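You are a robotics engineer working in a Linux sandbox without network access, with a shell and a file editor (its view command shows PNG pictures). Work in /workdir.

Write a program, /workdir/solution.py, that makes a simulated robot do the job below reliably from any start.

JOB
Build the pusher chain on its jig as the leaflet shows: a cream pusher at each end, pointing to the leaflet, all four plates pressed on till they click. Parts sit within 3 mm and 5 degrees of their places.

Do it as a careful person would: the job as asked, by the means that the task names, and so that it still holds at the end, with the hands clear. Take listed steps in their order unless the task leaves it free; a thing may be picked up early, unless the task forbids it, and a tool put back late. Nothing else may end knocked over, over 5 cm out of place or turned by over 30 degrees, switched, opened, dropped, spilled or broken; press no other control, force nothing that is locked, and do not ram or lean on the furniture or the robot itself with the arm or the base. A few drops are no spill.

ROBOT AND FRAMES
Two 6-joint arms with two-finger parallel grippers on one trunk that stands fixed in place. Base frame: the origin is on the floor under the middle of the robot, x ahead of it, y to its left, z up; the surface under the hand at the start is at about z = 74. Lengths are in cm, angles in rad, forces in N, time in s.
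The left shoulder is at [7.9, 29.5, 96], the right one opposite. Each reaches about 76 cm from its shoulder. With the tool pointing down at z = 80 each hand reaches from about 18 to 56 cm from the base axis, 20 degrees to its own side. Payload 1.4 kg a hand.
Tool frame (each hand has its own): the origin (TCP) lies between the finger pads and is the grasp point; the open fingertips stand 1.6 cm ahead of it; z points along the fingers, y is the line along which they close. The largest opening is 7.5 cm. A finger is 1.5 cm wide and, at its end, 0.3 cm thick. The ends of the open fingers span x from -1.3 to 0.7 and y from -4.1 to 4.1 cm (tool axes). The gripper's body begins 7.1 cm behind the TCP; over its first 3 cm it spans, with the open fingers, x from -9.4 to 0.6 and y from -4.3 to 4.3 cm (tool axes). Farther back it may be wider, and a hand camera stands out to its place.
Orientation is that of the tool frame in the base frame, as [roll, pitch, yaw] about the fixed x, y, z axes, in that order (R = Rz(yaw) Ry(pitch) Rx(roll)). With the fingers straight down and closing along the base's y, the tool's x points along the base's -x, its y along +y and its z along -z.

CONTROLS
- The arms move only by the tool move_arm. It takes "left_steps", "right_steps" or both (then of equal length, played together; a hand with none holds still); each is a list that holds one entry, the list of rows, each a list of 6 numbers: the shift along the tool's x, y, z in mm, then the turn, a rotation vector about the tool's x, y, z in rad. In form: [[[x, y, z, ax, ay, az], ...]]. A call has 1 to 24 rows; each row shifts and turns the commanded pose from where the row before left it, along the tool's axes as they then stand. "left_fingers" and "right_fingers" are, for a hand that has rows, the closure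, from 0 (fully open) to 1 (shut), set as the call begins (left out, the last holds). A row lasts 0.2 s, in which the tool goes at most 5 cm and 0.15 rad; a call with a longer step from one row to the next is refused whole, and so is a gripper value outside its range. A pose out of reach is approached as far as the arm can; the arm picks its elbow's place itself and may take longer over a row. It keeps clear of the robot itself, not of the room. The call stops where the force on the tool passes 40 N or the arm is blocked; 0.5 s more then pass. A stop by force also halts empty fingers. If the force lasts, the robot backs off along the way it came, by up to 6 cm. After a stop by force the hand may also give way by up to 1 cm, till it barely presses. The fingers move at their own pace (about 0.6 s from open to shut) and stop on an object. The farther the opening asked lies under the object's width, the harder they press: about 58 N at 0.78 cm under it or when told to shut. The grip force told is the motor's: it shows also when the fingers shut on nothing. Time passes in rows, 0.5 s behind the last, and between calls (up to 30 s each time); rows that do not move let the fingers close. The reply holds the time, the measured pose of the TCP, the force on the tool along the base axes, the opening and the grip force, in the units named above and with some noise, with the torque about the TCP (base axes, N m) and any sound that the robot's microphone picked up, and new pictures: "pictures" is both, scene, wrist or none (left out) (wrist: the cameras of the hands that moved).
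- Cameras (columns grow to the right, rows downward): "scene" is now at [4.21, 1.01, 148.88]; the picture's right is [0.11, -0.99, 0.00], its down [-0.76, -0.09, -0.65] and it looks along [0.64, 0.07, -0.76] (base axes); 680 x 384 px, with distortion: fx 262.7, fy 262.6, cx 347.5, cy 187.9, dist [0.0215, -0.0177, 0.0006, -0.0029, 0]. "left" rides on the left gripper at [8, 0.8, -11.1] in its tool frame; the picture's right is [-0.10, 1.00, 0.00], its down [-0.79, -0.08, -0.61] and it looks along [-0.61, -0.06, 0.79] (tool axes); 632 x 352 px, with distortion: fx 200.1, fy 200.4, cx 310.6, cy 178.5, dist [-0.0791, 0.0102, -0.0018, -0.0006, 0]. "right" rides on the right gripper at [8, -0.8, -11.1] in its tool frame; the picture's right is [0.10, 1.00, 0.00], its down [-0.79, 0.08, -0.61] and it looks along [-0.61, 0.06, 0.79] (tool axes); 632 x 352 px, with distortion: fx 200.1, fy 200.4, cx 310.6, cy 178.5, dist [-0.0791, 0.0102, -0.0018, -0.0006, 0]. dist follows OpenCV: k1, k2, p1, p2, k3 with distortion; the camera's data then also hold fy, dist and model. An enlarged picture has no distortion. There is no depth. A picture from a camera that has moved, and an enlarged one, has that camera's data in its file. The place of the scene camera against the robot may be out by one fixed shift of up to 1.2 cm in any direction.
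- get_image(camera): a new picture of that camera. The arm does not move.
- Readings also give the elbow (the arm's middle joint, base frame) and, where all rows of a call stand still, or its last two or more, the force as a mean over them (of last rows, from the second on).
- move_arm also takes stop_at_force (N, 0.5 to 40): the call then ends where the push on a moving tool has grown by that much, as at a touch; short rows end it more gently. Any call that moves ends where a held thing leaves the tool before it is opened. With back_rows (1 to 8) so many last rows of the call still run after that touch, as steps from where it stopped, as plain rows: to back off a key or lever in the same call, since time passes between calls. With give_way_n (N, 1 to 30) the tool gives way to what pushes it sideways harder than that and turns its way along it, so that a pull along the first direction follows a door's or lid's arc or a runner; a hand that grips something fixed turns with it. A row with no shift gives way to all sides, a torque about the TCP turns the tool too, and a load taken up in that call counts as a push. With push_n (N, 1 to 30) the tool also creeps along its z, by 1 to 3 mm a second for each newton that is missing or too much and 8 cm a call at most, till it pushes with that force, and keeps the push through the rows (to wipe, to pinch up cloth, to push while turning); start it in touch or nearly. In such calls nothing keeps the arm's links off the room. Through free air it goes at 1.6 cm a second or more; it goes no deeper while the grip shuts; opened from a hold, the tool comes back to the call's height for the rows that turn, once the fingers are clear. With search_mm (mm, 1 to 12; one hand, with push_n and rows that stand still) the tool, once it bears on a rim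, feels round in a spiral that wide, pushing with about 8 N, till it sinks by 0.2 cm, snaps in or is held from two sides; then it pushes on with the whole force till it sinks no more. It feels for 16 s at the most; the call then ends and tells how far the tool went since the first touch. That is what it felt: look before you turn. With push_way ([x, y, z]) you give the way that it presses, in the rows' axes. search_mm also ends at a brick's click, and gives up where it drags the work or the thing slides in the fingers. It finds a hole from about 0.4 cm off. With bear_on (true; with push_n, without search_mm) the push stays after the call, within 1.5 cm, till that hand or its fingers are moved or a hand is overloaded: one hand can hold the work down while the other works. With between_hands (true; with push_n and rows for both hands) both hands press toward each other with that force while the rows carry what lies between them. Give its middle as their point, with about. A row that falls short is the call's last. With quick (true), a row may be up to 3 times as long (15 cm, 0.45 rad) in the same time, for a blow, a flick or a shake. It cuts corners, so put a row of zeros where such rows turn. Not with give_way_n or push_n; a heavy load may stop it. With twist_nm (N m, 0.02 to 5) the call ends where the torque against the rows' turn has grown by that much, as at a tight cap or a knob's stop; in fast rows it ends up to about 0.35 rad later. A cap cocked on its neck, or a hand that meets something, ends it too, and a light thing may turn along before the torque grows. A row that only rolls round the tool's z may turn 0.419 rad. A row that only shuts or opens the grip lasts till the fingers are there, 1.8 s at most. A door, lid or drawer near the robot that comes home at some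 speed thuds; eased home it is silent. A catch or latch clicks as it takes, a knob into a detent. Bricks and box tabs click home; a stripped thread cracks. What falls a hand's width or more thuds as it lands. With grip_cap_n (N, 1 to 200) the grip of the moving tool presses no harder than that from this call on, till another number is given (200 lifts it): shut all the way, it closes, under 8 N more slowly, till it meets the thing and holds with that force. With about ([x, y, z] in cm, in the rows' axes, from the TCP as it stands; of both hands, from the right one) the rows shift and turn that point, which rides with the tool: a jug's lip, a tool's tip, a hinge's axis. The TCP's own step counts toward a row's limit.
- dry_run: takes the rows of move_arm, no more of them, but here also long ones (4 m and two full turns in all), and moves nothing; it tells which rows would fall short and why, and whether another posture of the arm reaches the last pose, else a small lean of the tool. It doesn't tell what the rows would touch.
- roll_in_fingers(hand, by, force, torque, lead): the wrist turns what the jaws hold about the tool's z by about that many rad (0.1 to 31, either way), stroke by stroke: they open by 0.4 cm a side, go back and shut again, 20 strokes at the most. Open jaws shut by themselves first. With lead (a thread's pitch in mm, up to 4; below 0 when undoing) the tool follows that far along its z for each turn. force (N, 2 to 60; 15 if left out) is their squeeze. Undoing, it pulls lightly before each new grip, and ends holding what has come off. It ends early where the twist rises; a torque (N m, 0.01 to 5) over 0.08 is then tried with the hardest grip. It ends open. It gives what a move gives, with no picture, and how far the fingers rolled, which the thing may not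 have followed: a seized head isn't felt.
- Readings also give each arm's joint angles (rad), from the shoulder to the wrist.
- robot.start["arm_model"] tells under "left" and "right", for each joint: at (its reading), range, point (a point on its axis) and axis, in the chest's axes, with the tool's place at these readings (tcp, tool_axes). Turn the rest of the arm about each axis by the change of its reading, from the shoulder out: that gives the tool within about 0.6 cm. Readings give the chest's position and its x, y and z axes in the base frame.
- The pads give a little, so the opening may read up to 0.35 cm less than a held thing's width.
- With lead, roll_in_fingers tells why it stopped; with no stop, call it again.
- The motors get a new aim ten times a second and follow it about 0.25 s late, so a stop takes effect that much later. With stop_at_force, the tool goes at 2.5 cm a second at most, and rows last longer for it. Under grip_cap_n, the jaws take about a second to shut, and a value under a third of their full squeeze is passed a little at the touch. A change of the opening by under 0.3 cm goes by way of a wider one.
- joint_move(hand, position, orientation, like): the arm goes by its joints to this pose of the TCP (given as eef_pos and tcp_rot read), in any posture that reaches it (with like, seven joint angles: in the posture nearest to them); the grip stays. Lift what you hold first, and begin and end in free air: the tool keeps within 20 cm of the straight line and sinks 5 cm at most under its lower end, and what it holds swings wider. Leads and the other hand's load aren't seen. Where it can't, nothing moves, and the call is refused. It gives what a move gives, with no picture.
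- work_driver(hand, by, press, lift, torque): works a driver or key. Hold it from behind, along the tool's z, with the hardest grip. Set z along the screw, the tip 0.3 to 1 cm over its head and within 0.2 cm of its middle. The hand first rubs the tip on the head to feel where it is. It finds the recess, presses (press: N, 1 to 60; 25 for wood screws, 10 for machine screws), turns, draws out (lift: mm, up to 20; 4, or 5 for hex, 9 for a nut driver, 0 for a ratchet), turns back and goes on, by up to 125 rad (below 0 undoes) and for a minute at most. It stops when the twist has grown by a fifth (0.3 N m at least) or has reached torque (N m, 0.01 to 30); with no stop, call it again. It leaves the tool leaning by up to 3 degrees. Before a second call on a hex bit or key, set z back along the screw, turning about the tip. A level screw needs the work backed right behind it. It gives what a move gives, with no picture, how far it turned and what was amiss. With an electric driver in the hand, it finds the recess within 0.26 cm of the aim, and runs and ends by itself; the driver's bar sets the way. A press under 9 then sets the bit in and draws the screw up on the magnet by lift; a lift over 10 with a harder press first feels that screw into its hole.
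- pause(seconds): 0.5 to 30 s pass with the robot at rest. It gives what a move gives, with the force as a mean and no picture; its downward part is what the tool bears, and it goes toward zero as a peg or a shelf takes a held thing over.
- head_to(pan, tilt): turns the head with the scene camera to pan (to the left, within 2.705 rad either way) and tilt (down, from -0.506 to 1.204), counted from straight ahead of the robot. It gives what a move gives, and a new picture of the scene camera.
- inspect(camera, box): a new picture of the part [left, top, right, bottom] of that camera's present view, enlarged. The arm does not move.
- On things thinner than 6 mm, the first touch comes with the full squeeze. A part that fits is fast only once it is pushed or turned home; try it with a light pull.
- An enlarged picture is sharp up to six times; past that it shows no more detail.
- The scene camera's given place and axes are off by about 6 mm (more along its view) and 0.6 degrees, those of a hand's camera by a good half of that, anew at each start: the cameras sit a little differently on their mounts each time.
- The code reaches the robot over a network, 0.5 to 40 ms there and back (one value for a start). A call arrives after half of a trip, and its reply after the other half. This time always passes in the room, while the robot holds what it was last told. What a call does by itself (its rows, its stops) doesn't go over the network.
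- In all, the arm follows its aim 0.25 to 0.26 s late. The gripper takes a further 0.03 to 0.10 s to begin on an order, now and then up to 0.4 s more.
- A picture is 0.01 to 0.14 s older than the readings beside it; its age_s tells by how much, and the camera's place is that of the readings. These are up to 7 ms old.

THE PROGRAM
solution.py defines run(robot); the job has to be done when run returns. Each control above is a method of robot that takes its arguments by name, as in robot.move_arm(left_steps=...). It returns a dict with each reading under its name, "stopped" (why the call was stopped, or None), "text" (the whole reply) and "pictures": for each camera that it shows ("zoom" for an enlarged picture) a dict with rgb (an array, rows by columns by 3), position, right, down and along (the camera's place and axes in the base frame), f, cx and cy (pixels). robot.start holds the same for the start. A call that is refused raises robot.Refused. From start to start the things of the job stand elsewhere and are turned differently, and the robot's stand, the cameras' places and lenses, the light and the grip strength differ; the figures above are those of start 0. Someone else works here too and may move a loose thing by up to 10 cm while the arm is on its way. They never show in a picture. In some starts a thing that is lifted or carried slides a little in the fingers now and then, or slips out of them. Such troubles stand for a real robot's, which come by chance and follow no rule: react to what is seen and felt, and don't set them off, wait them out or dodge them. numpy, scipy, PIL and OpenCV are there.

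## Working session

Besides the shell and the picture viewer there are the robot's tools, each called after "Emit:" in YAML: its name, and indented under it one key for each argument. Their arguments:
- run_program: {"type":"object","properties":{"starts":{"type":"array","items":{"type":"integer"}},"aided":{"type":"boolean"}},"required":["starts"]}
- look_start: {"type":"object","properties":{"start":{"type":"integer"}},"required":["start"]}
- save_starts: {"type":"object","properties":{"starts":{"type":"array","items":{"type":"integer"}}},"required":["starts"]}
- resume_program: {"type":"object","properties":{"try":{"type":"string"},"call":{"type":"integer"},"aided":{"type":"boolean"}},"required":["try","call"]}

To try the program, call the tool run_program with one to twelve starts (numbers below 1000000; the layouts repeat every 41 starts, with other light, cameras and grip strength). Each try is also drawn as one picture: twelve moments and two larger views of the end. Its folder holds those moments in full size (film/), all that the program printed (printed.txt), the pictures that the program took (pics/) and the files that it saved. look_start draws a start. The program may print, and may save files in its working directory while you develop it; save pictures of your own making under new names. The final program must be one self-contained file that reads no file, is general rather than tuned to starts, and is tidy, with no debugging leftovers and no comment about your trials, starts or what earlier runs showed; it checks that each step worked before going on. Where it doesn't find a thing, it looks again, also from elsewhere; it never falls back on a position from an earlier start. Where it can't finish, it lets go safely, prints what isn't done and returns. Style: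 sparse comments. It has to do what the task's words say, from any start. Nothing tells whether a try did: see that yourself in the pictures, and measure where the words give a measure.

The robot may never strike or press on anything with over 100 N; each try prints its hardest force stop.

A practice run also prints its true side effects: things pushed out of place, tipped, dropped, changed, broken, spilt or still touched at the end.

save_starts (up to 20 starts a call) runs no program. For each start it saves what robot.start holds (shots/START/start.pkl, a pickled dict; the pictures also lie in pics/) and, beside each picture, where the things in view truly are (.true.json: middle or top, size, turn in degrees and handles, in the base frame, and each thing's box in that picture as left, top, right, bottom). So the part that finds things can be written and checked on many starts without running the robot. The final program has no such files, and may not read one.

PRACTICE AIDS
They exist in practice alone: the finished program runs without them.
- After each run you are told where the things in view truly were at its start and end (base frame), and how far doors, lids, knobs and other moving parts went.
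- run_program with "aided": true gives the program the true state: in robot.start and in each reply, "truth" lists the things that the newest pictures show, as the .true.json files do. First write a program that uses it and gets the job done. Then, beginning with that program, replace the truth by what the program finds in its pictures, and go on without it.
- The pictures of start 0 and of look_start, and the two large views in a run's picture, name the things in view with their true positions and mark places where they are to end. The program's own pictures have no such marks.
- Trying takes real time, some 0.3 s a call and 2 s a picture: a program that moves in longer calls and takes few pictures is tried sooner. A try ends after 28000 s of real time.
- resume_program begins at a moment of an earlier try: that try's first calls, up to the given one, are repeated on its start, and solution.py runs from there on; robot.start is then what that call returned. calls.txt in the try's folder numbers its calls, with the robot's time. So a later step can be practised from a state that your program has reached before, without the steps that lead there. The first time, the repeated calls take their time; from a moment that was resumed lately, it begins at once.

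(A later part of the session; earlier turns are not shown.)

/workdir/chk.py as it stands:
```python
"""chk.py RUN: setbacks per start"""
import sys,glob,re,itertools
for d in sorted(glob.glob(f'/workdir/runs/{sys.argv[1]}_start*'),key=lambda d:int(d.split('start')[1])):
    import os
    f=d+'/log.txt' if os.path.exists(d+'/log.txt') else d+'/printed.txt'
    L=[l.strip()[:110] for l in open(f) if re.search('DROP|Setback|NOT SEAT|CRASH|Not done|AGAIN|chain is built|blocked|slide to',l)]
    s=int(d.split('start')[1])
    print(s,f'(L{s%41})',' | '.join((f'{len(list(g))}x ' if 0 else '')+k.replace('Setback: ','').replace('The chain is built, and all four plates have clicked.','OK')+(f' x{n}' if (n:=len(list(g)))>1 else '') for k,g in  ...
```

```bash
cd /workdir && python chk.py 029; grep -l CRASH runs/029_*/log.txt; wc -l runs/029_start263/log.txt; ls runs/029_start263 | head -30
```

```text
246 (L0) OK
247 (L1) OK
248 (L2) one pin link is not where it was seen | OK
250 (L4) one pin link is not where it was seen | OK
251 (L5) one pusher plate is not where it was seen | NOT SEATED | the plain plate has not clicked | OK
252 (L6) OK
254 (L8) no hand can get at one plain plate | the left arm fell short: out of reach | no hand can get at one plain plate | OK
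256 (L10) OK
263 (L17) one plain plate is not where it was seen | no plain plate is to be found within reach | one plain plate is not where it was seen | no plain plate is to be found within reach x12 | Not done: plain plate 2, pusher plate 1, pusher plate 2
264 (L18) OK
271 (L25) OK
273 (L27) slide to [ 2.64  1.14  0.87 -0.85 -2.17 -0.08] F [0.2 0.2 5.4] | OK
449 runs/029_start263/log.txt
calls.txt
film
film.png
log.txt
pics
printed.txt
solution.py
v001.jpg
v002.jpg
v003.jpg
v004.jpg
v005.jpg
v006.jpg
v007.jpg
v008.jpg
v009.jpg
v010.jpg
v011.jpg
v012.jpg
v013.jpg
v014.jpg
v015.jpg
v016.jpg
v017.jpg
v018.jpg
v019.jpg
v020.jpg
v021.jpg
v022.jpg
v023.jpg
```

```bash
cd /workdir && cat src/n_job.py
```

```text
# ---------------------------------------------------------------- the job

MOST_STEPS, MOST_SETBACKS, MOST_SEARCHES = 70, 14, 5


def choose(bench, seats):
    """The next move and the seats that it leads to. Whatever lies on or behind the jig goes first."""
    kind = seats[0].kind
    strays = [p for p in bench.loose() if astray(bench, p)]
    if len(strays) == 1 and strays[0].kind == kind:
        options = [(strays, seats)]
    else:
        options = [([p for p in strays if p.failures < 4], ())]
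    for parts, goal in options + [([p for p in bench.loose() if p.kind == kind], seats)]:
        move = min((best_move(bench, p, goal) for p in parts), key=lambda m: m.cost, default=None)
        if move and move.cost < np.inf:
            return move, goal
    for part in bench.loose():
        for arm in bench.hover(part.middle) if part.kind == kind and not part.checked else ():
            bench.confirm(arm, part)
            bench.check_neighbours(arm, part)
            return choose(bench, seats)
    bench.focus = None
    if lacking(kind, bench.parts) and bench.searches < MOST_SEARCHES and bench.search(kind):
        return choose(bench, seats)
    bench.focus = min((p for p in bench.loose() if p.kind == kind), key=lambda p: p.failures, default=None)
    raise Setback(f"no {kind} is to be found within reach")


def step(bench, seats):
    move = approach(bench, *choose(bench, seats))
    part = move.part
    log(f"== {part.kind} {part.X[:2, 3]} {move.arm.side} w{move.grasp.width}/{move.grasp.span} pitch {np.arccos(min(1, -move.start[2, 2])) / DEG:.0f} to {move.seat.x if move.seat else move.X[:3, 3]} cost {move.cost:.1f}")  #DBG
    for seat in seats:
        if seat.kind == part.kind and seat.takes(bench.jig, part.X) and (part.failures < 2 or bench.spare_clicks()):
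            return seat_part(bench, move.arm, part, seat, part.X)
    if not move.grasp.width:
        return slide(bench, move)
    grip = pick(bench, move)
    if move.seat:
        seat_part(bench, move.arm, part, move.seat, move.X)
    else:
        if part.lying:
            bench.surveyed, bench.trouble = None, move.X[:3, 3]
        set_down(bench, grip, move.X)


def free_hands(bench):
    """Puts back whatever a hand still holds, and lifts the hands off the work."""
    for arm in bench.arms:
        grip, arm.grip = arm.grip, None
        if grip:
            if arm.gap > grip.asked + 0.15 and not grip.part.seat:
                with contextlib.suppress(Setback):
                    grip.carry(raised(grip.part.X, 2.0), bench.terrain(grip.part))
                    grip.lower(grip.part.X)
            arm.fingers(max(arm.gap + 0.3, grip.width) + SLACK)
        if not arm.parked:
            with contextlib.suppress(Setback):
                arm.glide(raised(arm.goal, 4), 0.8)


def note_mishap(bench):
    """Remembers the part that gave trouble, and where to look for it."""
    bench.focus.checked = False
    bench.mishaps.append(copy.copy(bench.focus))
    place = next((arm.grip.X[:3, 3] for arm in bench.arms if arm.grip and not arm.grip.holds), bench.focus.middle)
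    bench.trouble = np.r_[place[:2], bench.terrain().under(place, 1.0)]


def build(bench):
    setbacks = 0
    for _ in range(MOST_STEPS):
        stage, bench.focus = bench.stage(), None
        if stage is None or setbacks > MOST_SETBACKS:
            return
        try:
            if bench.surveyed is not stage:
                free_hands(bench)
                bench.prepare()
                bench.survey()
                bench.surveyed = stage
            step(bench, bench.open_seats(stage))
        except (Setback, ValueError, bench.robot.Refused) as setback:
            if not isinstance(setback, Setback): log("CRASH " + __import__("traceback").format_exc())  #DBG
            print("Setback:", setback)
            setbacks, bench.surveyed = setbacks + 1, None
            if bench.focus:
                note_mishap(bench)


def run(robot):
    bench = Bench(robot)
    try:
        build(bench)
    finally:
        for _ in range(3):
            with contextlib.suppress(Setback):
                free_hands(bench)
                bench.park()
    missing = [f"{seat.kind} {stage.index(seat) + 1}" for stage in STAGES for seat in bench.open_seats(stage)]
    print("Not done: " + ", ".join(missing) if missing else "The chain is built, and all four plates have clicked.")
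```

```bash
cd /workdir && cut -c1-220 runs/029_start263/log.txt | sed -n 215,449p
```

```text
  down 1.55: at [-0.42  0.49 20.3 ] rot [ 0.26  0.06 -0.07] F [-2.1 -1.5  0.1] gap 1.68
   trim 4 [-0.56 -0.42  0.03]
  down 1.35: at [ 0.55 -0.49 16.45] rot [ 0.15 -0.04 -0.07] F [0.7 0.7 0.2] gap 1.68
   trim 4 [-0.18  0.    0.09]
  down 1.25: at [ 0.09  0.47 15.82] rot [0.26 0.04 0.5 ] F [0.1 0.  0.3] gap 1.68
   trim 4 [ 0.13 -0.21  0.09]
  down 1.15: at [ 0.52  0.53 14.38] rot [ 0.46 -0.08  0.34] F [ 4.9  4.  -0.1] gap 1.68
   trim 4 [0.05 0.38 0.03]
  down 1.05: at [ 0.98 -0.4  12.38] rot [ 0.27 -0.09  0.51] F [ 2.8  2.  -0.2] gap 1.68
  down -0.10: at [ 0.77 -0.41  4.23] rot [ 0.28 -0.02  0.12] F [0.4 0.6 0.9] gap 1.68
  down -0.60: at [ 0.86 -0.7   0.11] rot [ 0.28 -0.03  0.1 ] F [-1.5 -0.9  1.4] gap 1.68
  down -0.10: at [ 0.09 -0.35  1.87] rot [0.27 0.08 0.02] F [-2.1 -2.3 -0.6] gap 1.68
[58] jig 0.60 n 323 d [-0.32  0.03 -0.46  0.04 -0.16  0.02]
[59] examine 0.62 [0.35 0.18 0.67] rot [ 1.24 -0.56  0.46]
[60] locate inner link [0.78] ends 0.89 face 1.00 share 1.00 tilt 0.7 z 73.96 d [ 0.33  0.53 -0.72  0.15  0.36  0.  ]
== inner link [ 45.71 -28.22] right w1.8/1.8 pitch 15 to 0.0 cost 0.8
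   servo 0 [-0.19 -0.74  2.44 -0.09 -0.08 -0.25]
   servo 1 [-0.6  -0.69 -0.85 -0.09 -0.19 -0.1 ]
[61] locate inner link [0.77] ends 0.89 face 1.00 share 1.00 tilt 0.4 z 74.00 d [-0.45  0.01  0.44 -0.04  0.27  0.  ]
   servo 0 [-0.04 -0.59 -1.13 -0.12 -0.05 -0.  ]
   servo 1 [ 0.21 -0.13 -0.68 -0.13  0.07 -0.02]
shut gap 1.65 for 1.8 touches False miss [-0.23  0.12 -0.33  0.14 -0.25  0.  ] F [1.65 0.74 2.3 ]
[62] in hand 0.79 share 0.69 gap 1.65 d [-0.05  0.11 -0.09  0.03  0.15  0.02]
   servo 1 [-1.34 -0.24 -0.61  0.11  0.27  0.07]
[63] in hand 0.80 share 0.69 gap 1.65 d [ 0.37 -0.09 -0.57 -0.19  0.26 -0.02]
[64] jig 0.61 n 383 d [-0.58  0.52  0.5   0.33 -0.16  0.06]
   servo 1 [-1.18  0.21  1.17  0.07  0.15  0.13]
[65] in hand 0.80 share 0.69 gap 1.65 d [-0.23  0.04  0.39 -0.06 -0.16  0.08]
[66] jig 0.62 n 416 d [ 0.21  0.4  -0.09 -0.08  0.18 -0.  ]
   servo 0 [ 0.06 -0.78  0.17 -0.15  0.18  0.1 ]
   trim 6 [-0.13 -0.05  0.09]
  over: at [-0.04  0.13 25.66] rot [ 0.43 -0.36 -0.09] F [1.4 2.5 0.7] gap 1.65
  down 2.15: at [ 0.97 -0.81 21.25] rot [ 0.32 -0.47 -0.11] F [0.7 1.2 0.3] gap 1.65
   trim 4 [-0.02  0.28  0.11]
  down 1.95: at [ 0.02  0.29 18.84] rot [ 0.5  -0.32 -0.1 ] F [-3.1 -2.9  0.1] gap 1.65
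   trim 2 [-0.17 -0.11  0.1 ]
  down 1.75: at [-0.21  0.18 18.64] rot [ 0.5  -0.32 -0.09] F [-0.3 -0.6  1.7] gap 1.65
   trim 0 [-0.18 -0.21  0.09]
  down 1.55: at [-0.21  0.18 18.64] rot [ 0.5  -0.32 -0.09] F [-1.  -0.5  2.2] gap 1.65
   trim 0 [-0.18 -0.2   0.09]
  down 1.35: at [-0.21  0.18 18.44] rot [ 0.5  -0.32 -0.09] F [2.4 1.1 2.6] gap 1.65
   trim 0 [-0.18 -0.19  0.09]
  down 1.25: at [ 0.18  0.08 17.28] rot [ 0.55 -0.34 -0.46] F [ 0.8 -0.6  0. ] gap 1.65
   trim 4 [-0.42 -0.25 -0.02]
  down 1.15: at [-0.15 -0.38 13.87] rot [ 0.66 -0.23 -0.69] F [ 1.3 -0.3  0.3] gap 1.65
   trim 1 [-0.1   0.21  0.27]
  down 1.05: at [-0.48 -0.37 11.78] rot [ 0.24 -0.54 -1.11] F [0.6 0.2 0.2] gap 1.65
  down -0.10: at [-0.08 -0.34  0.85] rot [ 0.36 -0.5  -0.54] F [-4.8 -4.7  1. ] gap 1.65
  down -0.10: at [-0.19 -0.24  1.05] rot [ 0.36 -0.5  -0.54] F [-2.6  -2.35  1.41] gap 1.65
[67] jig 0.64 n 418 d [-0.32  0.71  0.06 -0.07  0.14 -0.1 ]
[68] examine 0.58 [0.46 0.31 1.42] rot [ 0.61 -0.48 -0.31]
[69] locate inner link [0.86] ends 0.87 face 0.75 share 1.00 tilt 0.6 z 73.94 d [-0.12  0.35 -0.04  0.22  0.46 -0.  ]
== inner link [ 33.53 -23.03] right w1.8/1.8 pitch 1 to [34.2  2.6 74. ] cost 1.6
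   servo 0 [ 0.11  0.74  1.48 -0.01  0.14 -0.24]
   servo 2 [ 0.03  0.53  0.21 -0.11  0.16 -0.01]
[70] locate inner link [0.75] ends 0.88 face 0.62 share 1.00 tilt 0.8 z 73.95 d [-0.79  0.4   0.1   0.19  0.28  0.09]
   servo 2 [-0.27 -0.35  0.66  0.15 -0.06  0.13]
   servo 4 [-0.35 -0.6   0.38  0.   -0.15 -0.11]
shut gap 1.66 for 1.8 touches False miss [ 0.84  0.93 -0.47  0.13  0.06  0.24] F [-1.49  0.1   1.47]
[71] in hand 0.78 share 0.69 gap 1.66 d [ 1.28  0.18 -0.09 -0.    0.05  0.23]
   servo 0 [ 0.75  0.3  -0.49 -0.28 -0.01 -0.22]
[72] in hand 0.68 share 0.69 gap 1.66 d [-0.03 -0.01  0.09 -0.04 -0.09  0.04]
   servo 0 [ 0.9   0.88 -0.24 -0.56  0.09 -0.31]
[73] locate inner link [0.85] ends 0.82 face 1.00 share 1.00 tilt 0.1 z 74.00 d [-0.71  0.35 -0.05  0.03 -0.08  0.37]
== inner link [34.13  2.64] left w1.8/1.8 pitch 0 to -7.200000000000001 cost 0.0
   servo 2 [ 1.43 -0.42 -0.13  0.03 -0.2   0.22]
   servo 6 [ 0.44 -0.73  1.86 -0.02 -0.09  0.02]
[74] locate inner link [0.81] ends 0.85 face 0.92 share 1.00 tilt 0.1 z 73.96 d [-0.56 -1.   -0.39 -0.14 -0.   -0.27]
   servo 0 [-0.13  0.12  0.22 -0.1  -0.04 -0.19]
   servo 5 [ 0.65  0.18  0.69 -0.09 -0.16  0.17]
shut gap 1.68 for 1.8 touches False miss [-0.51 -0.32 -0.72  0.04  0.11 -0.18] F [-0.63  0.42  0.1 ]
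[75] in hand 0.73 share 0.75 gap 1.68 d [ 0.4  -0.05 -0.76  0.2   0.02 -0.23]
   servo 1 [ 0.31 -0.91  0.88 -0.18 -0.32 -0.31]
[76] in hand 0.82 share 0.75 gap 1.68 d [-0.1  -0.03  0.16 -0.22  0.02  0.01]
[77] jig 0.71 n 207 d [ 0.2  -0.   -0.02  0.    0.31 -0.03]
   servo 1 [ 0.22 -0.8  -0.87 -0.1  -0.4  -0.12]
[78] in hand 0.78 share 0.75 gap 1.68 d [-0.05  0.02  0.12  0.14 -0.11  0.02]
[79] jig 0.66 n 212 d [ 0.01  0.39 -0.16  0.04 -0.15  0.03]
   servo 1 [-0.51  0.08  0.02  0.33 -0.12 -0.  ]
   trim 6 [-0.31  0.26  0.04]
  over: at [ 0.26  0.32 24.84] rot [ 0.21 -0.1  -0.04] F [-0.4  0.1  0.9] gap 1.68
  down 2.15: at [-0.9  -1.71 21.8 ] rot [-0.03  0.03 -0.04] F [-2.1  0.9  1.3] gap 1.68
   trim 4 [-0.35  0.85 -0.03]
  down 1.95: at [-1.04 -1.01 18.39] rot [ 0.24  0.34 -0.02] F [0.1 0.3 0.9] gap 1.68
   trim 4 [-0.33  0.04  0.02]
  down 1.75: at [-0.32 -0.27 15.6 ] rot [ 0.44  0.12 -0.04] F [1.3 0.  0.9] gap 1.68
   trim 4 [ 0.12 -0.26  0.04]
  down 1.55: at [-0.26 -0.19 11.28] rot [ 0.74 -0.06 -0.04] F [0.6 0.2 1.4] gap 1.68
  down -0.10: at [-0.08  0.29 -0.52] rot [ 0.82 -0.11 -0.01] F [ 1. -1.  4.] gap 1.68
  down -0.10: at [-0.08  0.29 -0.52] rot [ 0.82 -0.11 -0.01] F [-0.3   0.27  4.24] gap 1.68
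[80] jig 0.64 n 264 d [-0.24  0.72  0.79  0.03  0.05 -0.02]
[81] examine 0.59 [0.49 0.47 0.12] rot [ 0.43 -0.38 -0.33]
   pusher plate [0.91 0.89] next 0.49
   plain plate [0.99] next 0.56

  part pusher plate [24.88  8.4  75.61] tilt 1 score 0.91
  part pusher plate [24.95 -2.65 75.62] tilt 24 score 0.89
  part plain plate [28.99 -8.4  74.55] tilt 2 score 0.99
[82] locate plain plate [0.99 0.99] ends 0.98 face 1.00 share 1.00 tilt 0.9 z 74.60 d [-0.34  1.64  0.44 -0.65 -0.54 -0.14]
[83] locate pusher plate [0.83] ends 0.81 face 1.00 share 1.00 tilt 23.5 z 75.58 d [-0.65  1.27 -0.4  -0.75 -0.42  0.3 ]
== plain plate [28.96 -8.23] left w1.8/1.8 pitch 1 to -3.6 cost 0.3
   servo 1 [-0.21 -0.89  2.13  0.04 -0.17 -0.09]
   servo 3 [ 0.63  0.03  0.78 -0.18 -0.25  0.27]
[84] locate plain plate [0.98] ends 0.97 face 0.90 share 1.00 tilt 0.5 z 74.59 d [-1.16 -0.34 -0.1   0.27 -0.44 -0.18]
   servo 3 [ 0.28  0.36  0.4  -0.38 -0.12  0.29]
   servo 4 [-1.24  1.74 -2.52  0.53  0.55  0.23]
shut gap 1.63 for 1.8 touches True miss [ 0.01  0.41  1.47 -0.04 -0.27 -0.2 ] F [0.04 0.2  0.79]
[85] in hand 0.96 share 0.68 gap 1.63 d [ 1.34 -0.08  0.76 -0.15  1.12  0.49]
   servo 0 [ 0.22 -1.34 -0.78 -0.41 -0.35  0.  ]
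[86] in hand 0.87 share 0.67 gap 1.63 d [-0.18 -0.04  0.6  -0.33 -0.52 -0.11]
[87] jig 0.61 n 260 d [ 0.31 -0.18  0.23  0.02  0.05 -0.19]
   servo 3 [-1.35  0.39 -0.76  0.01  0.28 -0.07]
[88] in hand 0.93 share 0.68 gap 1.63 d [ 0.05  0.04 -0.33  0.28  0.39 -0.08]
[89] jig 0.64 n 261 d [-0.09 -0.04 -0.53  0.05  0.09  0.02]
   servo 0 [ 0.27 -0.43  0.9  -0.2   0.12 -0.11]
   trim 6 [-0.07  0.16  0.05]
  over: at [0.17 0.08 6.35] rot [ 0.44  0.29 -0.05] F [0.7 0.4 0.6] gap 1.63
   servo 0 [ 0.86 -0.37 -1.89  0.05 -0.11 -0.15]
[90] jig 0.70 n 203 d [-0.04  0.04 -0.12 -0.05 -0.02  0.11]
[91] examine 0.97 [-0.53  0.12  2.99] rot [ 0.29 -0.09  0.29]
   servo 1 [ 0.    0.71  0.33 -0.03 -0.03  0.05]
   HEARD snap
   force 4 off [-0.14 -1.25 -1.47] F [ 0.26 -0.33  7.63] clicks 1
   force 8 off [-0.25 -1.4  -2.23] F [-0.08 -0.08 11.32] clicks 1
   plain plate [0.99 0.61] next 0.37

[92] locate plain plate [0.46] ends 0.12 face 0.60 share 0.93 tilt 16.8 z 78.41 d [ 2.92  4.18 13.9  -0.1  -0.22  0.39]
[93] locate plain plate [0.46] ends 0.13 face 0.60 share 0.93 tilt 16.9 z 78.41 d [ 2.92  4.2  13.94  0.08 -0.18  0.34]
Setback: one plain plate is not where it was seen
   pusher plate [0.9 0.9] next 0.45
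   plain plate [0.99 0.62] next 0.58

  part pusher plate [24.88  8.4  75.61] tilt 1 score 0.90
  part pusher plate [24.94 -2.65 75.63] tilt 24 score 0.90
  part plain plate [47.04 -7.51 76.54] tilt 84 score 0.62
Setback: no plain plate is to be found within reach
   pusher plate [0.91 0.9 ] next 0.49
   plain plate [0.99] next 0.58

  part pusher plate [24.88  8.4  75.61] tilt 1 score 0.91
  part pusher plate [24.94 -2.65 75.63] tilt 24 score 0.90
   plain plate [0.99] next 0.46

   plain plate [0.99] next 0.43

   plain plate [0.99 0.61] next 0.19

[94] locate plain plate [0.55] ends 0.37 face 0.73 share 1.00 tilt 16.7 z 75.67 d [-3.48 -2.63  3.47  0.12  1.66 -0.39]
[95] locate plain plate [0.54] ends 0.38 face 0.73 share 1.00 tilt 16.7 z 75.67 d [-3.44 -2.62  3.4   0.02  1.66 -0.45]
Setback: one plain plate is not where it was seen
   pusher plate [0.91 0.9 ] next 0.46
   plain plate [0.99] next 0.53

  part pusher plate [24.88  8.39 75.62] tilt 1 score 0.91
  part pusher plate [24.94 -2.65 75.63] tilt 24 score 0.90
   plain plate [0.99 0.69] next 0.58

Setback: no plain plate is to be found within reach
   pusher plate [0.91 0.9 ] next 0.46
   plain plate [0.99] next 0.49

  part pusher plate [24.88  8.39 75.61] tilt 1 score 0.91
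  part pusher plate [24.94 -2.65 75.63] tilt 24 score 0.90
   plain plate [0.99] next 0.51

   plain plate [0.99] next 0.49

   plain plate [0.99 0.6 ] next 0.57

Setback: no plain plate is to be found within reach
   pusher plate [0.91 0.9 ] next 0.48
   plain plate [0.99 0.66] next 0.51

  part pusher plate [24.88  8.39 75.62] tilt 1 score 0.91
  part pusher plate [24.94 -2.65 75.63] tilt 24 score 0.90
  part plain plate [36.47  6.6  76.11] tilt 64 score 0.66
Setback: no plain plate is to be found within reach
   pusher plate [0.91 0.9 ] next 0.49
   plain plate [0.99] next 0.56

  part pusher plate [24.88  8.4  75.61] tilt 1 score 0.91
  part pusher plate [24.95 -2.65 75.63] tilt 24 score 0.90
   plain plate [0.99 0.73] next 0.63

Setback: no plain plate is to be found within reach
   pusher plate [0.91 0.91] next 0.49
   plain plate [0.99 0.76] next 0.76

  part pusher plate [24.88  8.4  75.61] tilt 1 score 0.91
  part pusher plate [24.95 -2.65 75.62] tilt 24 score 0.91
  part plain plate [47.06 -0.53 76.34] tilt 85 score 0.76
Setback: no plain plate is to be found within reach
   pusher plate [0.91 0.9 ] next 0.48
   plain plate [0.99] next 0.55

  part pusher plate [24.88  8.4  75.61] tilt 1 score 0.91
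  part pusher plate [24.95 -2.65 75.62] tilt 24 score 0.90
Setback: no plain plate is to be found within reach
   pusher plate [0.91 0.9 ] next 0.48
   plain plate [0.99] next 0.5

  part pusher plate [24.88  8.4  75.61] tilt 1 score 0.91
  part pusher plate [24.95 -2.65 75.62] tilt 24 score 0.90
Setback: no plain plate is to be found within reach
   pusher plate [0.9 0.9] next 0.48
   plain plate [0.99] next 0.49

  part pusher plate [24.88  8.4  75.61] tilt 1 score 0.90
  part pusher plate [24.95 -2.65 75.62] tilt 24 score 0.90
Setback: no plain plate is to be found within reach
   pusher plate [0.91 0.9 ] next 0.46
   plain plate [0.99] next 0.49

  part pusher plate [24.88  8.4  75.61] tilt 1 score 0.91
  part pusher plate [24.95 -2.65 75.62] tilt 24 score 0.90
Setback: no plain plate is to be found within reach
   pusher plate [0.9 0.9] next 0.46
   plain plate [0.99] next 0.51

  part pusher plate [24.88  8.4  75.61] tilt 1 score 0.90
  part pusher plate [24.94 -2.65 75.63] tilt 24 score 0.90
Setback: no plain plate is to be found within reach
   pusher plate [0.9 0.9] next 0.48
   plain plate [0.99] next 0.58

  part pusher plate [24.88  8.4  75.61] tilt 1 score 0.90
  part pusher plate [24.95 -2.65 75.62] tilt 24 score 0.90
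Setback: no plain plate is to be found within reach
   pusher plate [0.91 0.9 ] next 0.48
   plain plate [0.99] next 0.53

  part pusher plate [24.88  8.4  75.61] tilt 1 score 0.91
  part pusher plate [24.95 -2.65 75.62] tilt 24 score 0.90
Setback: no plain plate is to be found within reach
Not done: plain plate 2, pusher plate 1, pusher plate 2
```

```bash
cd /workdir && cat src/k_bench.py
```

```text
# ---------------------------------------------------------------- what is known of the bench

SEEN_TILT = 0.56 * DEG
PAST_FINGERS = np.array([-0.25, 0, 0.97])


class Bench:
    """The jig, the table and the parts. The jig is the anchor: both arms are calibrated against it."""

    def __init__(self, robot):
        self.robot, self.parts, self.mishaps, self.rise, self.searches = robot, [], [], 0.0, 0
        self.arms = [Arm(robot, side) for side in SIDES]
        self.jig, self.ground, self.uncalibrated = None, Terrain(np.full(CELLS, TABLE)), list(self.arms)
        self.focus, self.trouble, self.surveyed, self.white = None, None, None, 1.0

    def prepare(self):
        """Finds the jig and calibrates the arms, as far as that has not been done."""
        if self.jig is None:
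            self.find_jig()
        if self.uncalibrated:
            self.survey()
        while self.uncalibrated:
            self.calibrate(self.uncalibrated[0])
            self.uncalibrated.pop(0)

    def terrain(self, without=None):
        return Terrain(self.ground.heights, things(p for p in self.parts if p is not without))

    def others(self, without=None):
        return [(FIXTURE, self.jig)] + things(p for p in self.parts if p is not without)

    def loose(self):
        return [p for p in self.parts if not p.seat]

    def spare_clicks(self):
        """How many clicks have been heard beyond those of the plates that are known to be home."""
        return sum(arm.clicks for arm in self.arms) - sum(p.kind in (PLAIN, PUSHER) for p in self.parts if p.seat)

    def neighbours(self, part):
        return [p for p in self.loose() if p is not part and np.linalg.norm(p.middle - part.middle) < 7.5]

    def open_seats(self, stage):
        return [seat for seat in stage if not any(p.seat is seat for p in self.parts)]

    def stage(self):
        return next(filter(self.open_seats, STAGES), None)

    def berths(self, kind):
        """Where on the chain a part of this kind would come to lie, if it fell onto the pins or into a pocket."""
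        seat = self.stage()[0]
        places = POCKETS if kind == PIN else np.arange(POCKETS[0], FIXED_PIN, PITCH)
        taken = [p.seat.x for p in self.parts if p.seat and p.kind == kind]
        return [self.jig @ pose((x, 0, seat.release)) for x in places
                if seat.kind == kind and all(abs(x - other) > 1.5 * PITCH for other in taken)]

    def park(self, but=None):
        for arm in self.arms:
            if arm is not but and not arm.parked:
                s = -SIDES[arm.side]
                arm.travel(pose([13.5, 50 * s, 96], tool(70 * DEG * s, -15 * DEG)), self.terrain())
                arm.parked = True

    def scene(self, box=None):
        """The scene camera's whole view, or its view of a box on the table."""
        if box is None:
            picture = self.robot.get_image(camera="scene")["pictures"]["scene"]
        else:
            uv = self.whole.project([(x, y, TABLE + 1) for x in box[:2] for y in box[2:]]).clip(0, self.whole.size)
            picture = self.robot.inspect(camera="scene", box=[int(v) for v in (*uv.min(0), *uv.max(0))])["pictures"]["zoom"]
        view = View(picture, white=self.white)
        view.X = raised(view.X, self.rise)
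        return view

    def find_jig(self):
        self.park()
        for pan, tilt in ((0, 1.05), (0, 0.9), (0.3, 1.0), (-0.3, 1.0)):
            self.whole = View(self.robot.head_to(pan=pan, tilt=tilt)["pictures"]["scene"])
            rough = rough_jig(self.whole)
            x, y = rough.X[:2, 3]
            close = self.scene((x - 21, x + 9, y - 23, y + 19))
            found = best_fit(3, 0.7, FIXTURE, rough.X, [close], spread(0.4, 0.6, 0.6, 0.6))
            if found.score > 0.5:
                self.jig, self.rise = pose([*found.X[:2, 3], TABLE], rz(yaw_of(found.X))), TABLE - found.X[2, 3]
                self.white = white_of([close], found.X)
                print("white", self.white)  #DBG
                self.whole = self.scene()
                table, heights = table_maps(self.whole, self.jig)
                self.table, self.ground = Terrain(table), Terrain(heights, [(FIXTURE, self.jig)])
                self.ground.stamp(TRUNK, np.eye(4))
                return
        raise Setback("the jig is nowhere to be seen")

    def survey(self):
        """Finds the loose parts anew, with a hand's camera too where there was trouble. Known tumbled links are kept."""
        place, self.trouble = self.trouble, None
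        near = [] if place is None else self.close_look(place)
        self.park()
        x, y = self.jig[:2, 3]
        boxes = [(x + a, x + b, y + c, y + d) for a, b in ((-27, -4), (-11, 12)) for c, d in ((-30, 2), (-6, 26))]
        boxes += [(x + a, x + b, y + c, y + d) for a, b in ((-27, 2), (-5, 26)) for c, d in ((-61, -23), (19, 57))]
        boxes += [(x + 5, x + 26, y - 30, y + 26)]
        known = [p for p in self.parts if p.seat or (p.checked and p.kind in ON_ITS_SIDE and tilt_of(p.X) > 8 * DEG)]
        self.parts = recognise(self, [(self.scene(box), box) for box in boxes], near, known)
        for part in self.parts:
            if not (part.seat or part.checked):
                part.cov = part.cov + spread(0.012 * distance(part.X, self.jig), 0, 0, 0)
        report_parts(self)  #DBG

    def hover(self, place, count=1):
        """Brings a hand's camera to as many poses from which it sees the place, and yields that arm at each."""
        arm = self.arms[int(place[1] < 0)]
        for station in self.stations(arm, place[None], count, PAST_FINGERS, 0.03):
            self.park(but=arm)
            arm.travel(station, self.terrain(), opening=OPEN)
            yield arm

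    def close_look(self, place):
        box = place[0] - 9, place[0] + 9, place[1] - 9, place[1] + 9
        return [(arm.look(place, 16), box) for arm in self.hover(place, 3)]

    def search(self, kind):
        """Looks over the table with the hands' cameras, and tells whether another part of this kind has turned up."""
        self.searches, known = self.searches + 1, sum(p.kind == kind for p in self.parts)
        places = [self.jig[:3, 3] + (x, y, 0) for x in (-24, -11, 2, 16) for y in range(-49, 50, 14)]
        for place in sorted(places, key=lambda p: np.linalg.norm(p - self.jig[:3, 3] + (4, 0, 0))):
            with contextlib.suppress(Setback):
                self.parts = recognise(self, [], self.close_look(place), self.parts)
            if sum(p.kind == kind for p in self.parts) > known:
                return True
        return False

    def stations(self, arm, targets, count, way, scatter):
        """Poses, as unlike as can be, from which the hand's camera sees the targets that way in the tool's axes."""
        terrain, s, poses = self.terrain(), -SIDES[arm.side], []
        for target in targets[RNG.integers(len(targets), size=1500)]:
            R = tool(s * RNG.uniform(-110, 110) * DEG, RNG.uniform(-30, 20) * DEG, RNG.uniform(-10, 10) * DEG)
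            sight = R @ way + RNG.uniform(-scatter, scatter, 3)
            height = RNG.uniform(10, 15) + (R @ arm.cal.mount[:3, 3])[2]
            poses.append(pose(target + sight * height / min(sight[2], -0.5) - R @ arm.cal.mount[:3, 3], R))
        poses = np.array(poses)
        clear = terrain.depth(poses, np.r_[BULK, finger_points(OPEN)], 3.0) < -4
        poses = poses[clear & (reach_cost(arm, poses) < 0.6) & (poses[:, 0, 3] > 27)]
        if not len(poses):
            return poses
        q = arm.cal.rough_joints(poses) * (2, 2, 2, 2, 2, 1)
        chosen = [np.argmin(np.linalg.norm(q - q.mean(0), axis=1))]
        while len(chosen) < count:
            chosen.append(np.argmax(np.linalg.norm(q[:, None] - q[chosen], axis=2).min(1)))
        return poses[chosen]

    def calibrate(self, arm):
        self.park(but=arm)
        terrain, s = self.terrain(), -SIDES[arm.side]
        for opening, y in ((2.2, 32), (OPEN, 32), (2.2, 40)):
            arm.travel(pose([self.jig[0, 3] - 15, y * s, 90], tool(0)), terrain, opening=opening)
            view = arm.look(apply(arm.T, (0, 0, -0.5)), 4 + opening / 2.5)
            view.X, view.blockers = arm.cal.lens(), []
            fingers = own_fingers(round(arm.gap, 2))
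            arm.cal.learn(fingers, np.eye(4), view, arm.cal.lens, UP * TIP, spread(0.02, 0.04, 0.6, 0.6), 0.55)
        seen, views = moved(self.jig, np.r_[0, 0, 0, 0, SEEN_TILT, 0]), []
        for station in self.stations(arm, apply(self.jig, [(-8 * s, -3, 1), (0, -3, 1)]), 14, arm.cal.mount[:3, 2], 0.25):
            try:
                arm.travel(station, terrain)
            except Setback:
                continue
            view = arm.look()
            if arm.cal.learn(FIXTURE, seen, view, arm.camera, seen[:3, 3], VIEW_NOISE, 0.4, things(self.parts)):
                view.X = arm.camera()
                views.append(view)
            arm.goal = arm.T
            if len(views) == 8:
                break
        if len(views) < 4:
            raise Setback(f"the {arm.side} hand's camera does not make out the jig")
        arm.white = white_of(views, seen)
        print("white", arm.side, arm.white)  #DBG

    def locate(self, arm, part):
        """Refines a loose part's pose with the hand's camera, and tells whether it is there."""
        view = arm.look(part.middle, 7 if part.kind == PUSHER or part.cov[0, 0] > 0.1 else 5.5)
        others = [(shape, raised(X, -0.25)) for shape, X in self.others(part)]
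        guesses = [(X, part.cov) for X in (part.X, part.twin) if X is not None]
        if self.mishaps:
            guesses += [(X, spread(0.25, 0.25, 3, 3)) for X in self.berths(part.kind) if distance(X, part.X) < 3.5]
        fits = [best_fit(3, 0.75, part.shape, X, [view], cov, others, apply(X, MIDDLE[part.kind]), rounds=3)
                for X, cov in guesses]
        found = max(fits, key=lambda f: likeness(view, part.kind, f, others, 0.8) * min(f.share + 0.5, 1))
        log(f"locate {part.kind} {np.array([f.score for f in fits])} ends {found.ends:.2f} face {face_share(view, part.kind, found.X, others):.2f} share {found.share:.2f} tilt {tilt_of(found.X) / DEG:.1f} z {found.X[2, 3]:.2f} d {twist_between(part.X, found.X) * [10, 10, 10, 57, 57, 57]}", view, [(part.shape, found.X)])  #DBG
        least = LEAST_SCORE[part.kind] * (0.75 if part.lying else 1)
        if likeness(view, part.kind, found, others, 0.8) < least or found.share < 0.25:
            return part.checked and found.share < 0.45
        there, seated = Part(part.kind, found.X, checked=True), [p for p in self.parts if p.seat]
        if echoes(part.kind, found.X, view.X[:3, 3], seated) or any(there.overlaps(p) for p in seated if p.kind == PIN):
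            return False
        part.cov = np.linalg.inv(np.linalg.inv(part.cov) + found.info / 25) + spread(0.13, 0.13, 0.5, 0.5)
        part.X, part.twin, part.checked = found.X, None, True
        return True

    def confirm(self, arm, part):
        self.focus = part
        if not (self.locate(arm, part) or self.locate(arm, part)):
            raise Setback(f"one {part.kind} is not where it was seen")

    def check_neighbours(self, arm, part):
        for other in self.neighbours(part):
            self.locate(arm, other)
```

```bash
cd /workdir && cat src/j_scene.py src/e_detect.py
```

```text
# ---------------------------------------------------------------- the bench as the scene camera sees it

SWEEP_HEIGHT = TABLE + 0.5
LEAST_SCORE = {PUSHER: 0.6, INNER: 0.4, PIN: 0.48, PLAIN: 0.58}
MIDRIFF = [(x, y, PLATE) for x in np.linspace(-1.1, 1.1, 12) for y in np.linspace(-0.5, 0.5, 5)]
FACES = {PIN: np.array(MIDRIFF), PLAIN: np.array(MIDRIFF), INNER: np.add(MIDRIFF, (0, 0, INNER_TOP - PLATE)),
         PUSHER: np.array([(x, y, BAR_TOP) for x in (-0.25, 0.25) for y in (1, 1.4, 3, 3.7, 4.4, 5.1, 5.8)])}
FLANKS = {kind: np.array([(x, y, z) for x in (-HALF, HALF) for z in np.linspace(0.2, top, 8)])
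          for kind, y, top in ((PIN, 0.39, 2.0), (INNER, 0.77, 1.6))}


class Part:
    def __init__(self, kind, X, cov=None, score=0.0, eye=None, checked=False):
        self.kind, self.shape, self.X, self.cov, self.score, self.eye = kind, SHAPES[kind], X, cov, score, eye
        self.seat, self.twin, self.failures, self.checked = None, None, 0, checked

    @property
    def middle(self):
        return apply(self.X, MIDDLE[self.kind])

    @property
    def lying(self):
        return self.kind in ON_ITS_SIDE and tipped(self.X)

    def overlaps(self, other):
        """Whether the two would fill much the same room; until a part has been checked, its height is in doubt."""
        points = apply(inv(other.X) @ self.X, surface_points(self.kind))
        if self.checked and other.seat:
            return (other.shape.gap(points) < (0.45 if (self.kind, other.kind) == (PLAIN, PIN) else 0.15)).mean() > 0.55
        above = np.clip(points[:, 2], 0.05, 0.25)
        return np.abs(points[:, 2]).min() < 4 and (other.shape.gap(np.c_[points[:, :2], above]) < 0.45).mean() > 0.55


def echoes(kind, X, eye, known):
    """Whether a part at X would be one of the known ones over again, at another distance from the eye."""
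    ray = (eye - X[:3, 3]) / (eye[2] - X[2, 3])
    return any(p.kind == kind and Part(kind, shifted(X, ray * (p.X[2, 3] - X[2, 3]))).overlaps(p) for p in known)


def things(parts):
    return [(p.shape, p.X) for p in parts]


def lacking(kind, parts):
    return sum(p.kind == kind for p in parts) < COUNT[kind]


def rough_jig(view):
    box, cell = (15, 85, -50, 50), 0.4
    stances = [pose(R=rz(yaw * DEG)) for yaw in range(-120, -59, 3)]
    guesses = sweep(view, direction_maps(view, box, TABLE, cell), box, TABLE, cell, FIXTURE, stances, 3)
    return max((fit(FIXTURE, X, [view], spread(0.8, 0.8, 0.8, 2)) for _, X in guesses), key=lambda f: f.score)


def white_of(views, jig):
    """The colour in which a camera shows white, judged by the jig's dark, slightly bluish base."""
    points = apply(jig, [(x, y, FLOOR) for x in np.linspace(-13, 17, 40) for y in (2.4, 3, 3.6)])
    colours = np.concatenate([view.sample(view.project(points)[None])[0][view.shows(points)] for view in views])
    colour = np.median(colours, axis=0) / (0.97, 1, 1.03)
    return colour / colour.mean()


def table_maps(view, jig):
    """Where the table top is, and the heights of the table with the leaflet that leans on it."""
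    step = 5
    x, y = np.meshgrid(*(CORNER[i] + np.arange(0, CELLS[i], step) * CELL for i in (0, 1)), indexing="ij")
    points = np.stack([x, y, np.full(x.shape, TABLE)], -1)
    colour = view.sample(view.project(points.reshape(-1, 3)).reshape(*x.shape, 2))
    hue = colour / (colour.sum(2, keepdims=True) + 1)
    across, behind, _ = np.moveaxis(apply(inv(jig), points), -1, 0)
    usual = np.median(hue[(np.abs(across) > 24) & (np.abs(across) < 40) & (np.abs(behind + 7) < 10)], axis=0)
    foreign = np.linalg.norm(hue - usual, axis=2) > 0.55 * np.linalg.norm(usual - 1 / 3)
    foreign &= ~((np.abs(across - 1.8) < 20) & (behind > RACK[2] - 1) & (behind < 8.5))
    large = cv2.morphologyEx(foreign.astype(np.uint8), cv2.MORPH_OPEN, np.ones((9, 15)))
    run = (large * (behind > 4) * (np.abs(across) < 48)).cumsum(0) * step * CELL
    heights = cv2.dilate(TABLE + np.where(run > 0, 2.5 + 1.9 * run, 0).clip(max=28), np.ones((1, 5)))
    return (np.kron(a, np.ones((step, step))) for a in (1.0 - large, heights))


def rest(kind, X, eye, terrain):
    """Slides a pose along the line of sight until the part lies on the terrain."""
    ray = (eye - X[:3, 3]) / (eye[2] - X[2, 3])
    heights = np.arange(-0.7, 5, 0.1)
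    poses = np.array([shifted(X, ray * h) for h in heights])
    return poses[np.argmax(terrain.depth(poses, surface_points(kind), -0.2) < 0.05)]


def face_share(view, kind, X, others=()):
    """How much of a part's upper side has the right kind of colour, and an even one if it is flat."""
    face = FLANKS[kind] if tipped(X) and kind in FLANKS else FACES[kind]
    points = apply(X, face)
    points = points[view.shows(points, [(SHAPES[kind], raised(X, -0.1)), *others])]
    if len(points) < len(face) / 5:
        return 0.7
    colour = view.sample(view.project(points)[None])[0]
    light = colour.sum(1) + 1
    hue = colour / light[:, None]
    blue, grey = hue[:, 2] > np.maximum(hue[:, 0] + 0.09, hue[:, 1] + 0.07), np.linalg.norm(hue - 1 / 3, axis=1) < 0.085
    right = blue if kind == INNER else grey
    return (right & (tipped(X) | (np.abs(np.log(light / np.median(light))) < 0.25))).mean()


def likeness(view, kind, found, others, lenience):
    """A fit's score; short of a clear match, less for a wrong face and for long edges that match without the ends."""
    if lenience > 0.5 and min(found.score, found.ends) > 0.8:
        return found.score
    face = face_share(view, kind, found.X, others) + lenience * (0.35 if kind == PLAIN else 1)
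    return found.score * min(face, 1) * min(found.ends + (lenience if tipped(found.X) else 0.6), 1)


def mirrored(X, eye):
    """The other lean of a plate that looks the same from the eye."""
    top = apply(X, (0, 0, PLATE))
    ray = unit(eye - top)
    R = (np.eye(3) - 2 * np.outer(ray, ray)) @ X[:3, :3] * (1, 1, -1)
    return pose(top - R[:, 2] * PLATE, R)


def hanging(kind, X, terrain):
    """The gap under the higher half of a leaning part."""
    points = apply(X, surface_points(kind))
    upper = points[(points - apply(X, MIDDLE[kind]))[:, :2] @ X[:2, 2] <= 0]
    return max((upper[:, 2] - terrain.under(upper, 0.3)).min(), 0)


def within(box, X):
    return box[0] < X[0, 3] < box[1] and box[2] < X[1, 3] < box[3]


def candidates(bench, view, box, maps, kind, tumbled, terrain, others):
    """Places in the box where a part of this kind fits the picture; after a mishap, the berths are tried in any case."""
    eye, shape, lean = view.X[:3, 3], SHAPES[kind], 7 if tumbled or kind in (PLAIN, PUSHER) else 1.5
    berths = bench.berths(kind) if bench.mishaps and not tumbled else []
    guesses = [X for X in berths if within(box, X) and face_share(view, kind, X) > 0.45]
    for stances in stances_of(kind, tumbled):
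        likely = (X for worth, X in sweep(view, maps, box, SWEEP_HEIGHT, 0.2, shape, stances, 60)
                  if worth > 0.27 and bench.table.under(X[:3, 3]) and face_share(view, kind, X) > 0.45)
        guesses += itertools.islice(likely, 4 if tumbled else 7)
    for X in guesses:
        found = fit(shape, rest(kind, X, eye, terrain), [view], spread(0.25, 0.3, lean, 4), () if tumbled else others)
        if found.share > 0.5 and (tumbled or unit(eye - found.X[:3, 3]) @ found.X[:3, 2] > 0.25):
            score = likeness(view, kind, found, others, 0.3) * min(found.share + 0.2, 1)
            part = Part(kind, rest(kind, found.X, eye, terrain), spread(0.6, 0.4, max(lean, 2), 4), score, eye)
            part.dbg = found.score, found.ends, face_share(view, kind, found.X, others), found.share  #DBG
            if kind == PLAIN and tilt_of(mirrored(found.X, eye)) < 65 * DEG:
                part.twin = rest(kind, mirrored(found.X, eye), eye, terrain)
            yield part


def cross_checked(guesses, views, parts, jig):
    """Fits the best guesses to several views at once, which a chance likeness in one of them does not survive."""
    others = [(shape, raised(X, -0.25)) for shape, X in [(FIXTURE, jig), *things(parts)]]
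    seated, tried = [p for p in parts if p.seat and p.kind == guesses[0].kind] if guesses else [], []
    for guess in sorted(guesses, key=lambda p: -p.score):
        kind, shape = guess.kind, guess.shape
        alike = sum(np.linalg.norm(guess.middle - p.middle) < 1.2 for p in tried)
        if len(tried) < 16 and alike < 4 and not any(guess.overlaps(p) for p in seated):
            tried.append(guess)
            X = best_fit(2, 0.7, shape, guess.X, views, spread(0.35, 0.4, 8, 6), others, guess.middle, rounds=3).X
            fits = [fit(shape, X, [view], spread(0.1, 0.1, 1, 1), others, apply(X, MIDDLE[kind]), rounds=1) for view in views]
            total = sum(likeness(view, kind, f, others, 0.5) * f.share for view, f in zip(views, fits))
            score = total / max(sum(f.share for f in fits), 0.6 * len(views))
            yield Part(kind, X, spread(0.2, 0.2, 2, 2), score, checked=True)


def best_of(found, parts):
    """The parts, with as many of the best that were found as are missing and have room."""
    parts = list(parts)
    hidden = sum(p.kind == INNER and p.seat is not None for p in parts) == COUNT[INNER]
    for part in sorted(found, key=lambda p: -p.score):
        room = not any(part.overlaps(p) for p in parts if part.checked or not (hidden and p.kind == PIN))
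        if part.score > LEAST_SCORE[part.kind] and lacking(part.kind, parts) and room:
            if part.checked or not echoes(part.kind, part.X, part.eye, parts):
                parts.append(part)
    return parts


def recognise(bench, far, near, known):
    """Adds the best matches to the known parts; those that led to mishaps rank lower.

    Far are the scene camera's (view, box) tiles, near are those of a hand's camera, all of one box.
    """
    parts, terrain = known, Terrain(bench.ground.heights, things(p for p in known if p.seat))
    far, near = ([(view, box, direction_maps(view, box, SWEEP_HEIGHT, 0.2)) for view, box in tiles] for tiles in (far, near))
    for kind in filter(lambda kind: lacking(kind, known), COUNT):
        others = [(FIXTURE, bench.jig)] + things(p for p in parts if p.kind == PUSHER and kind in (INNER, PIN))
        mishaps = [m for m in bench.mishaps if m.kind == kind]
        found = [p for tile in far for p in candidates(bench, *tile, kind, False, terrain, others)]
        if near and (mishaps or lacking(kind, best_of(found, parts))):
            guesses = [p for p in found if within(near[0][1], p.X)]
            for guess in guesses:
                guess.score *= 0.85
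            for tile, tumbled in itertools.product(near, (False, True) if kind in ON_ITS_SIDE else (False,)):
                guesses += candidates(bench, *tile, kind, tumbled, terrain, others)
            found += cross_checked(guesses, [view for view, _, _ in near], parts, bench.jig)
        for part in found:
            part.failures = sum(m.lying == part.lying and part.overlaps(m) for m in mishaps)
            part.score *= (0.96 if part.checked else 0.9) ** part.failures
        parts = best_of(found, parts)
        FOUND[kind] = found  #DBG
        print("  ", kind, np.round([p.score for p in parts if p.kind == kind], 2), "next", round(max([p.score for p in found if not any(p.overlaps(q) for q in parts)], default=0), 2), end="")  #DBG
    print()  #DBG
    for part in parts:
        if part.twin is not None and part not in known:
            under = Terrain(terrain.heights, things(p for p in parts if p is not part))
            if hanging(PLAIN, part.X, under) > hanging(PLAIN, part.twin, under) + 0.2:
                part.X, part.twin = part.twin, part.X
    return parts
FOUND = {}  #DBG


# ---------------------------------------------------------------- finding things

BINS = 12
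LEVEL = [(0, 0)]
LEANS = {PIN: LEVEL, INNER: LEVEL,
         PLAIN: LEVEL + [(r, 0) for r in (-50, -38, -22, 22, 38, 50)] + [(0, p) for p in (-35, -18, 18, 35)],
         PUSHER: LEVEL + [(-20, 0), (20, 0), (0, -20), (0, 20)]}
COUNT = {PUSHER: 2, INNER: 4, PIN: 4, PLAIN: 2}


def direction_maps(view, box, z, cell):
    """For each direction, how clearly an edge crosses each cell of the box on the plane at z."""
    x, y = np.meshgrid(np.arange(box[0], box[1], cell / 2), np.arange(box[2], box[3], cell / 2), indexing="ij")
    uv = view.project(np.c_[x.ravel(), y.ravel(), np.full(x.size, z)]).reshape(*x.shape, 2)
    plan = view.sample(uv)
    dx, dy = cv2.Sobel(plan, -1, 0, 1) / 4, cv2.Sobel(plan, -1, 1, 0) / 4
    along, cross = (dx * dx - dy * dy).sum(2), 2 * (dx * dy).sum(2)
    power = np.hypot(along, cross) / (plan.mean(2) / 100 + 0.15)
    strength = power / (power + 16.0 ** 2) * ((uv > 2) & (uv < view.size - 3)).all(2)
    angle = np.arctan2(cross, along) / 2
    maps = []
    for k in range(BINS):
        layer = cv2.dilate((strength * np.cos(angle - k * np.pi / BINS) ** 8).astype(np.float32), np.ones((3, 3)))
        maps.append(cv2.GaussianBlur(layer, (0, 0), 1.0)[::2, ::2])
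    return np.array(maps)


def sweep(view, maps, box, z, cell, shape, stances, most):
    """The best (score, pose) pairs of sliding the shape, in each stance, over the direction maps."""
    middle = np.array([box[0] + box[1], box[2] + box[3], 2 * z]) / 2
    eye, pad = view.X[:3, 3] - middle, int(1.3 * np.abs(shape.edges[:, :3]).max() / cell) + 25
    rows, columns = maps.shape[1:]
    padded = np.pad(maps, ((0, 0), (pad, pad), (pad, pad)))
    best, which = np.zeros((rows, columns), np.float32), np.zeros((rows, columns), int)
    for i, X in enumerate(stances):
        if unit(eye) @ X[:3, 2] < 0.22 and not tipped(X):
            continue
        edges = shape.visible(apply(inv(X), eye))
        edges = edges[edges[:, 9] != FAINT][::1 + len(edges) // 80]
        ends = [apply(X, edges[:, :3] + edges[:, 3:6] * d) for d in (0, 0.01)]
        a, b = (p[:, :2] + (p[:, :2] - eye[:2]) * p[:, 2:] / (eye[2] - p[:, 2:]) for p in ends)
        bins = np.rint((np.arctan2(*(b - a).T[::-1]) / np.pi + 0.5) * BINS).astype(int) % BINS
        total = np.zeros_like(best)
        for k, (r, c) in zip(bins, (np.rint(a / cell).astype(int) + pad).clip(0, 2 * pad)):
            total += padded[k, r:r + rows, c:c + columns]
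        total /= len(bins)
        which[total > best] = i
        best = np.maximum(best, total)
    peaks = np.argwhere(best == cv2.dilate(best, np.ones((7, 7))))
    peaks = peaks[np.argsort(-best[tuple(peaks.T)])[:most]]
    return [(best[r, c], shifted(stances[which[r, c]], (box[0] + r * cell, box[2] + c * cell, z))) for r, c in peaks]


def stances_of(kind, tumbled):
    """Groups of poses at the origin; the ways in which a tumbled link can lie look too alike to be sought together."""
    def stances(yaws, leans):
        return [pose(R=rz(yaw * DEG) @ ry(pitch * DEG) @ rx(roll * DEG)) for yaw in yaws for roll, pitch in leans]

    if not tumbled:
        return [stances(range(0, 360 if kind == PUSHER else 180, 9), LEANS[kind])]
    rolls = (0, 25, 50), (tilt_of(ON_ITS_SIDE[kind]) / DEG,)
    groups = [stances(range(a, a + 180, 9), list(itertools.product(r, (-20, 0, 20)))) for r in rolls for a in (0, 180)]
    return [[shifted(X, UP - apply(X, MIDDLE[kind])) for X in group] for group in groups]
```

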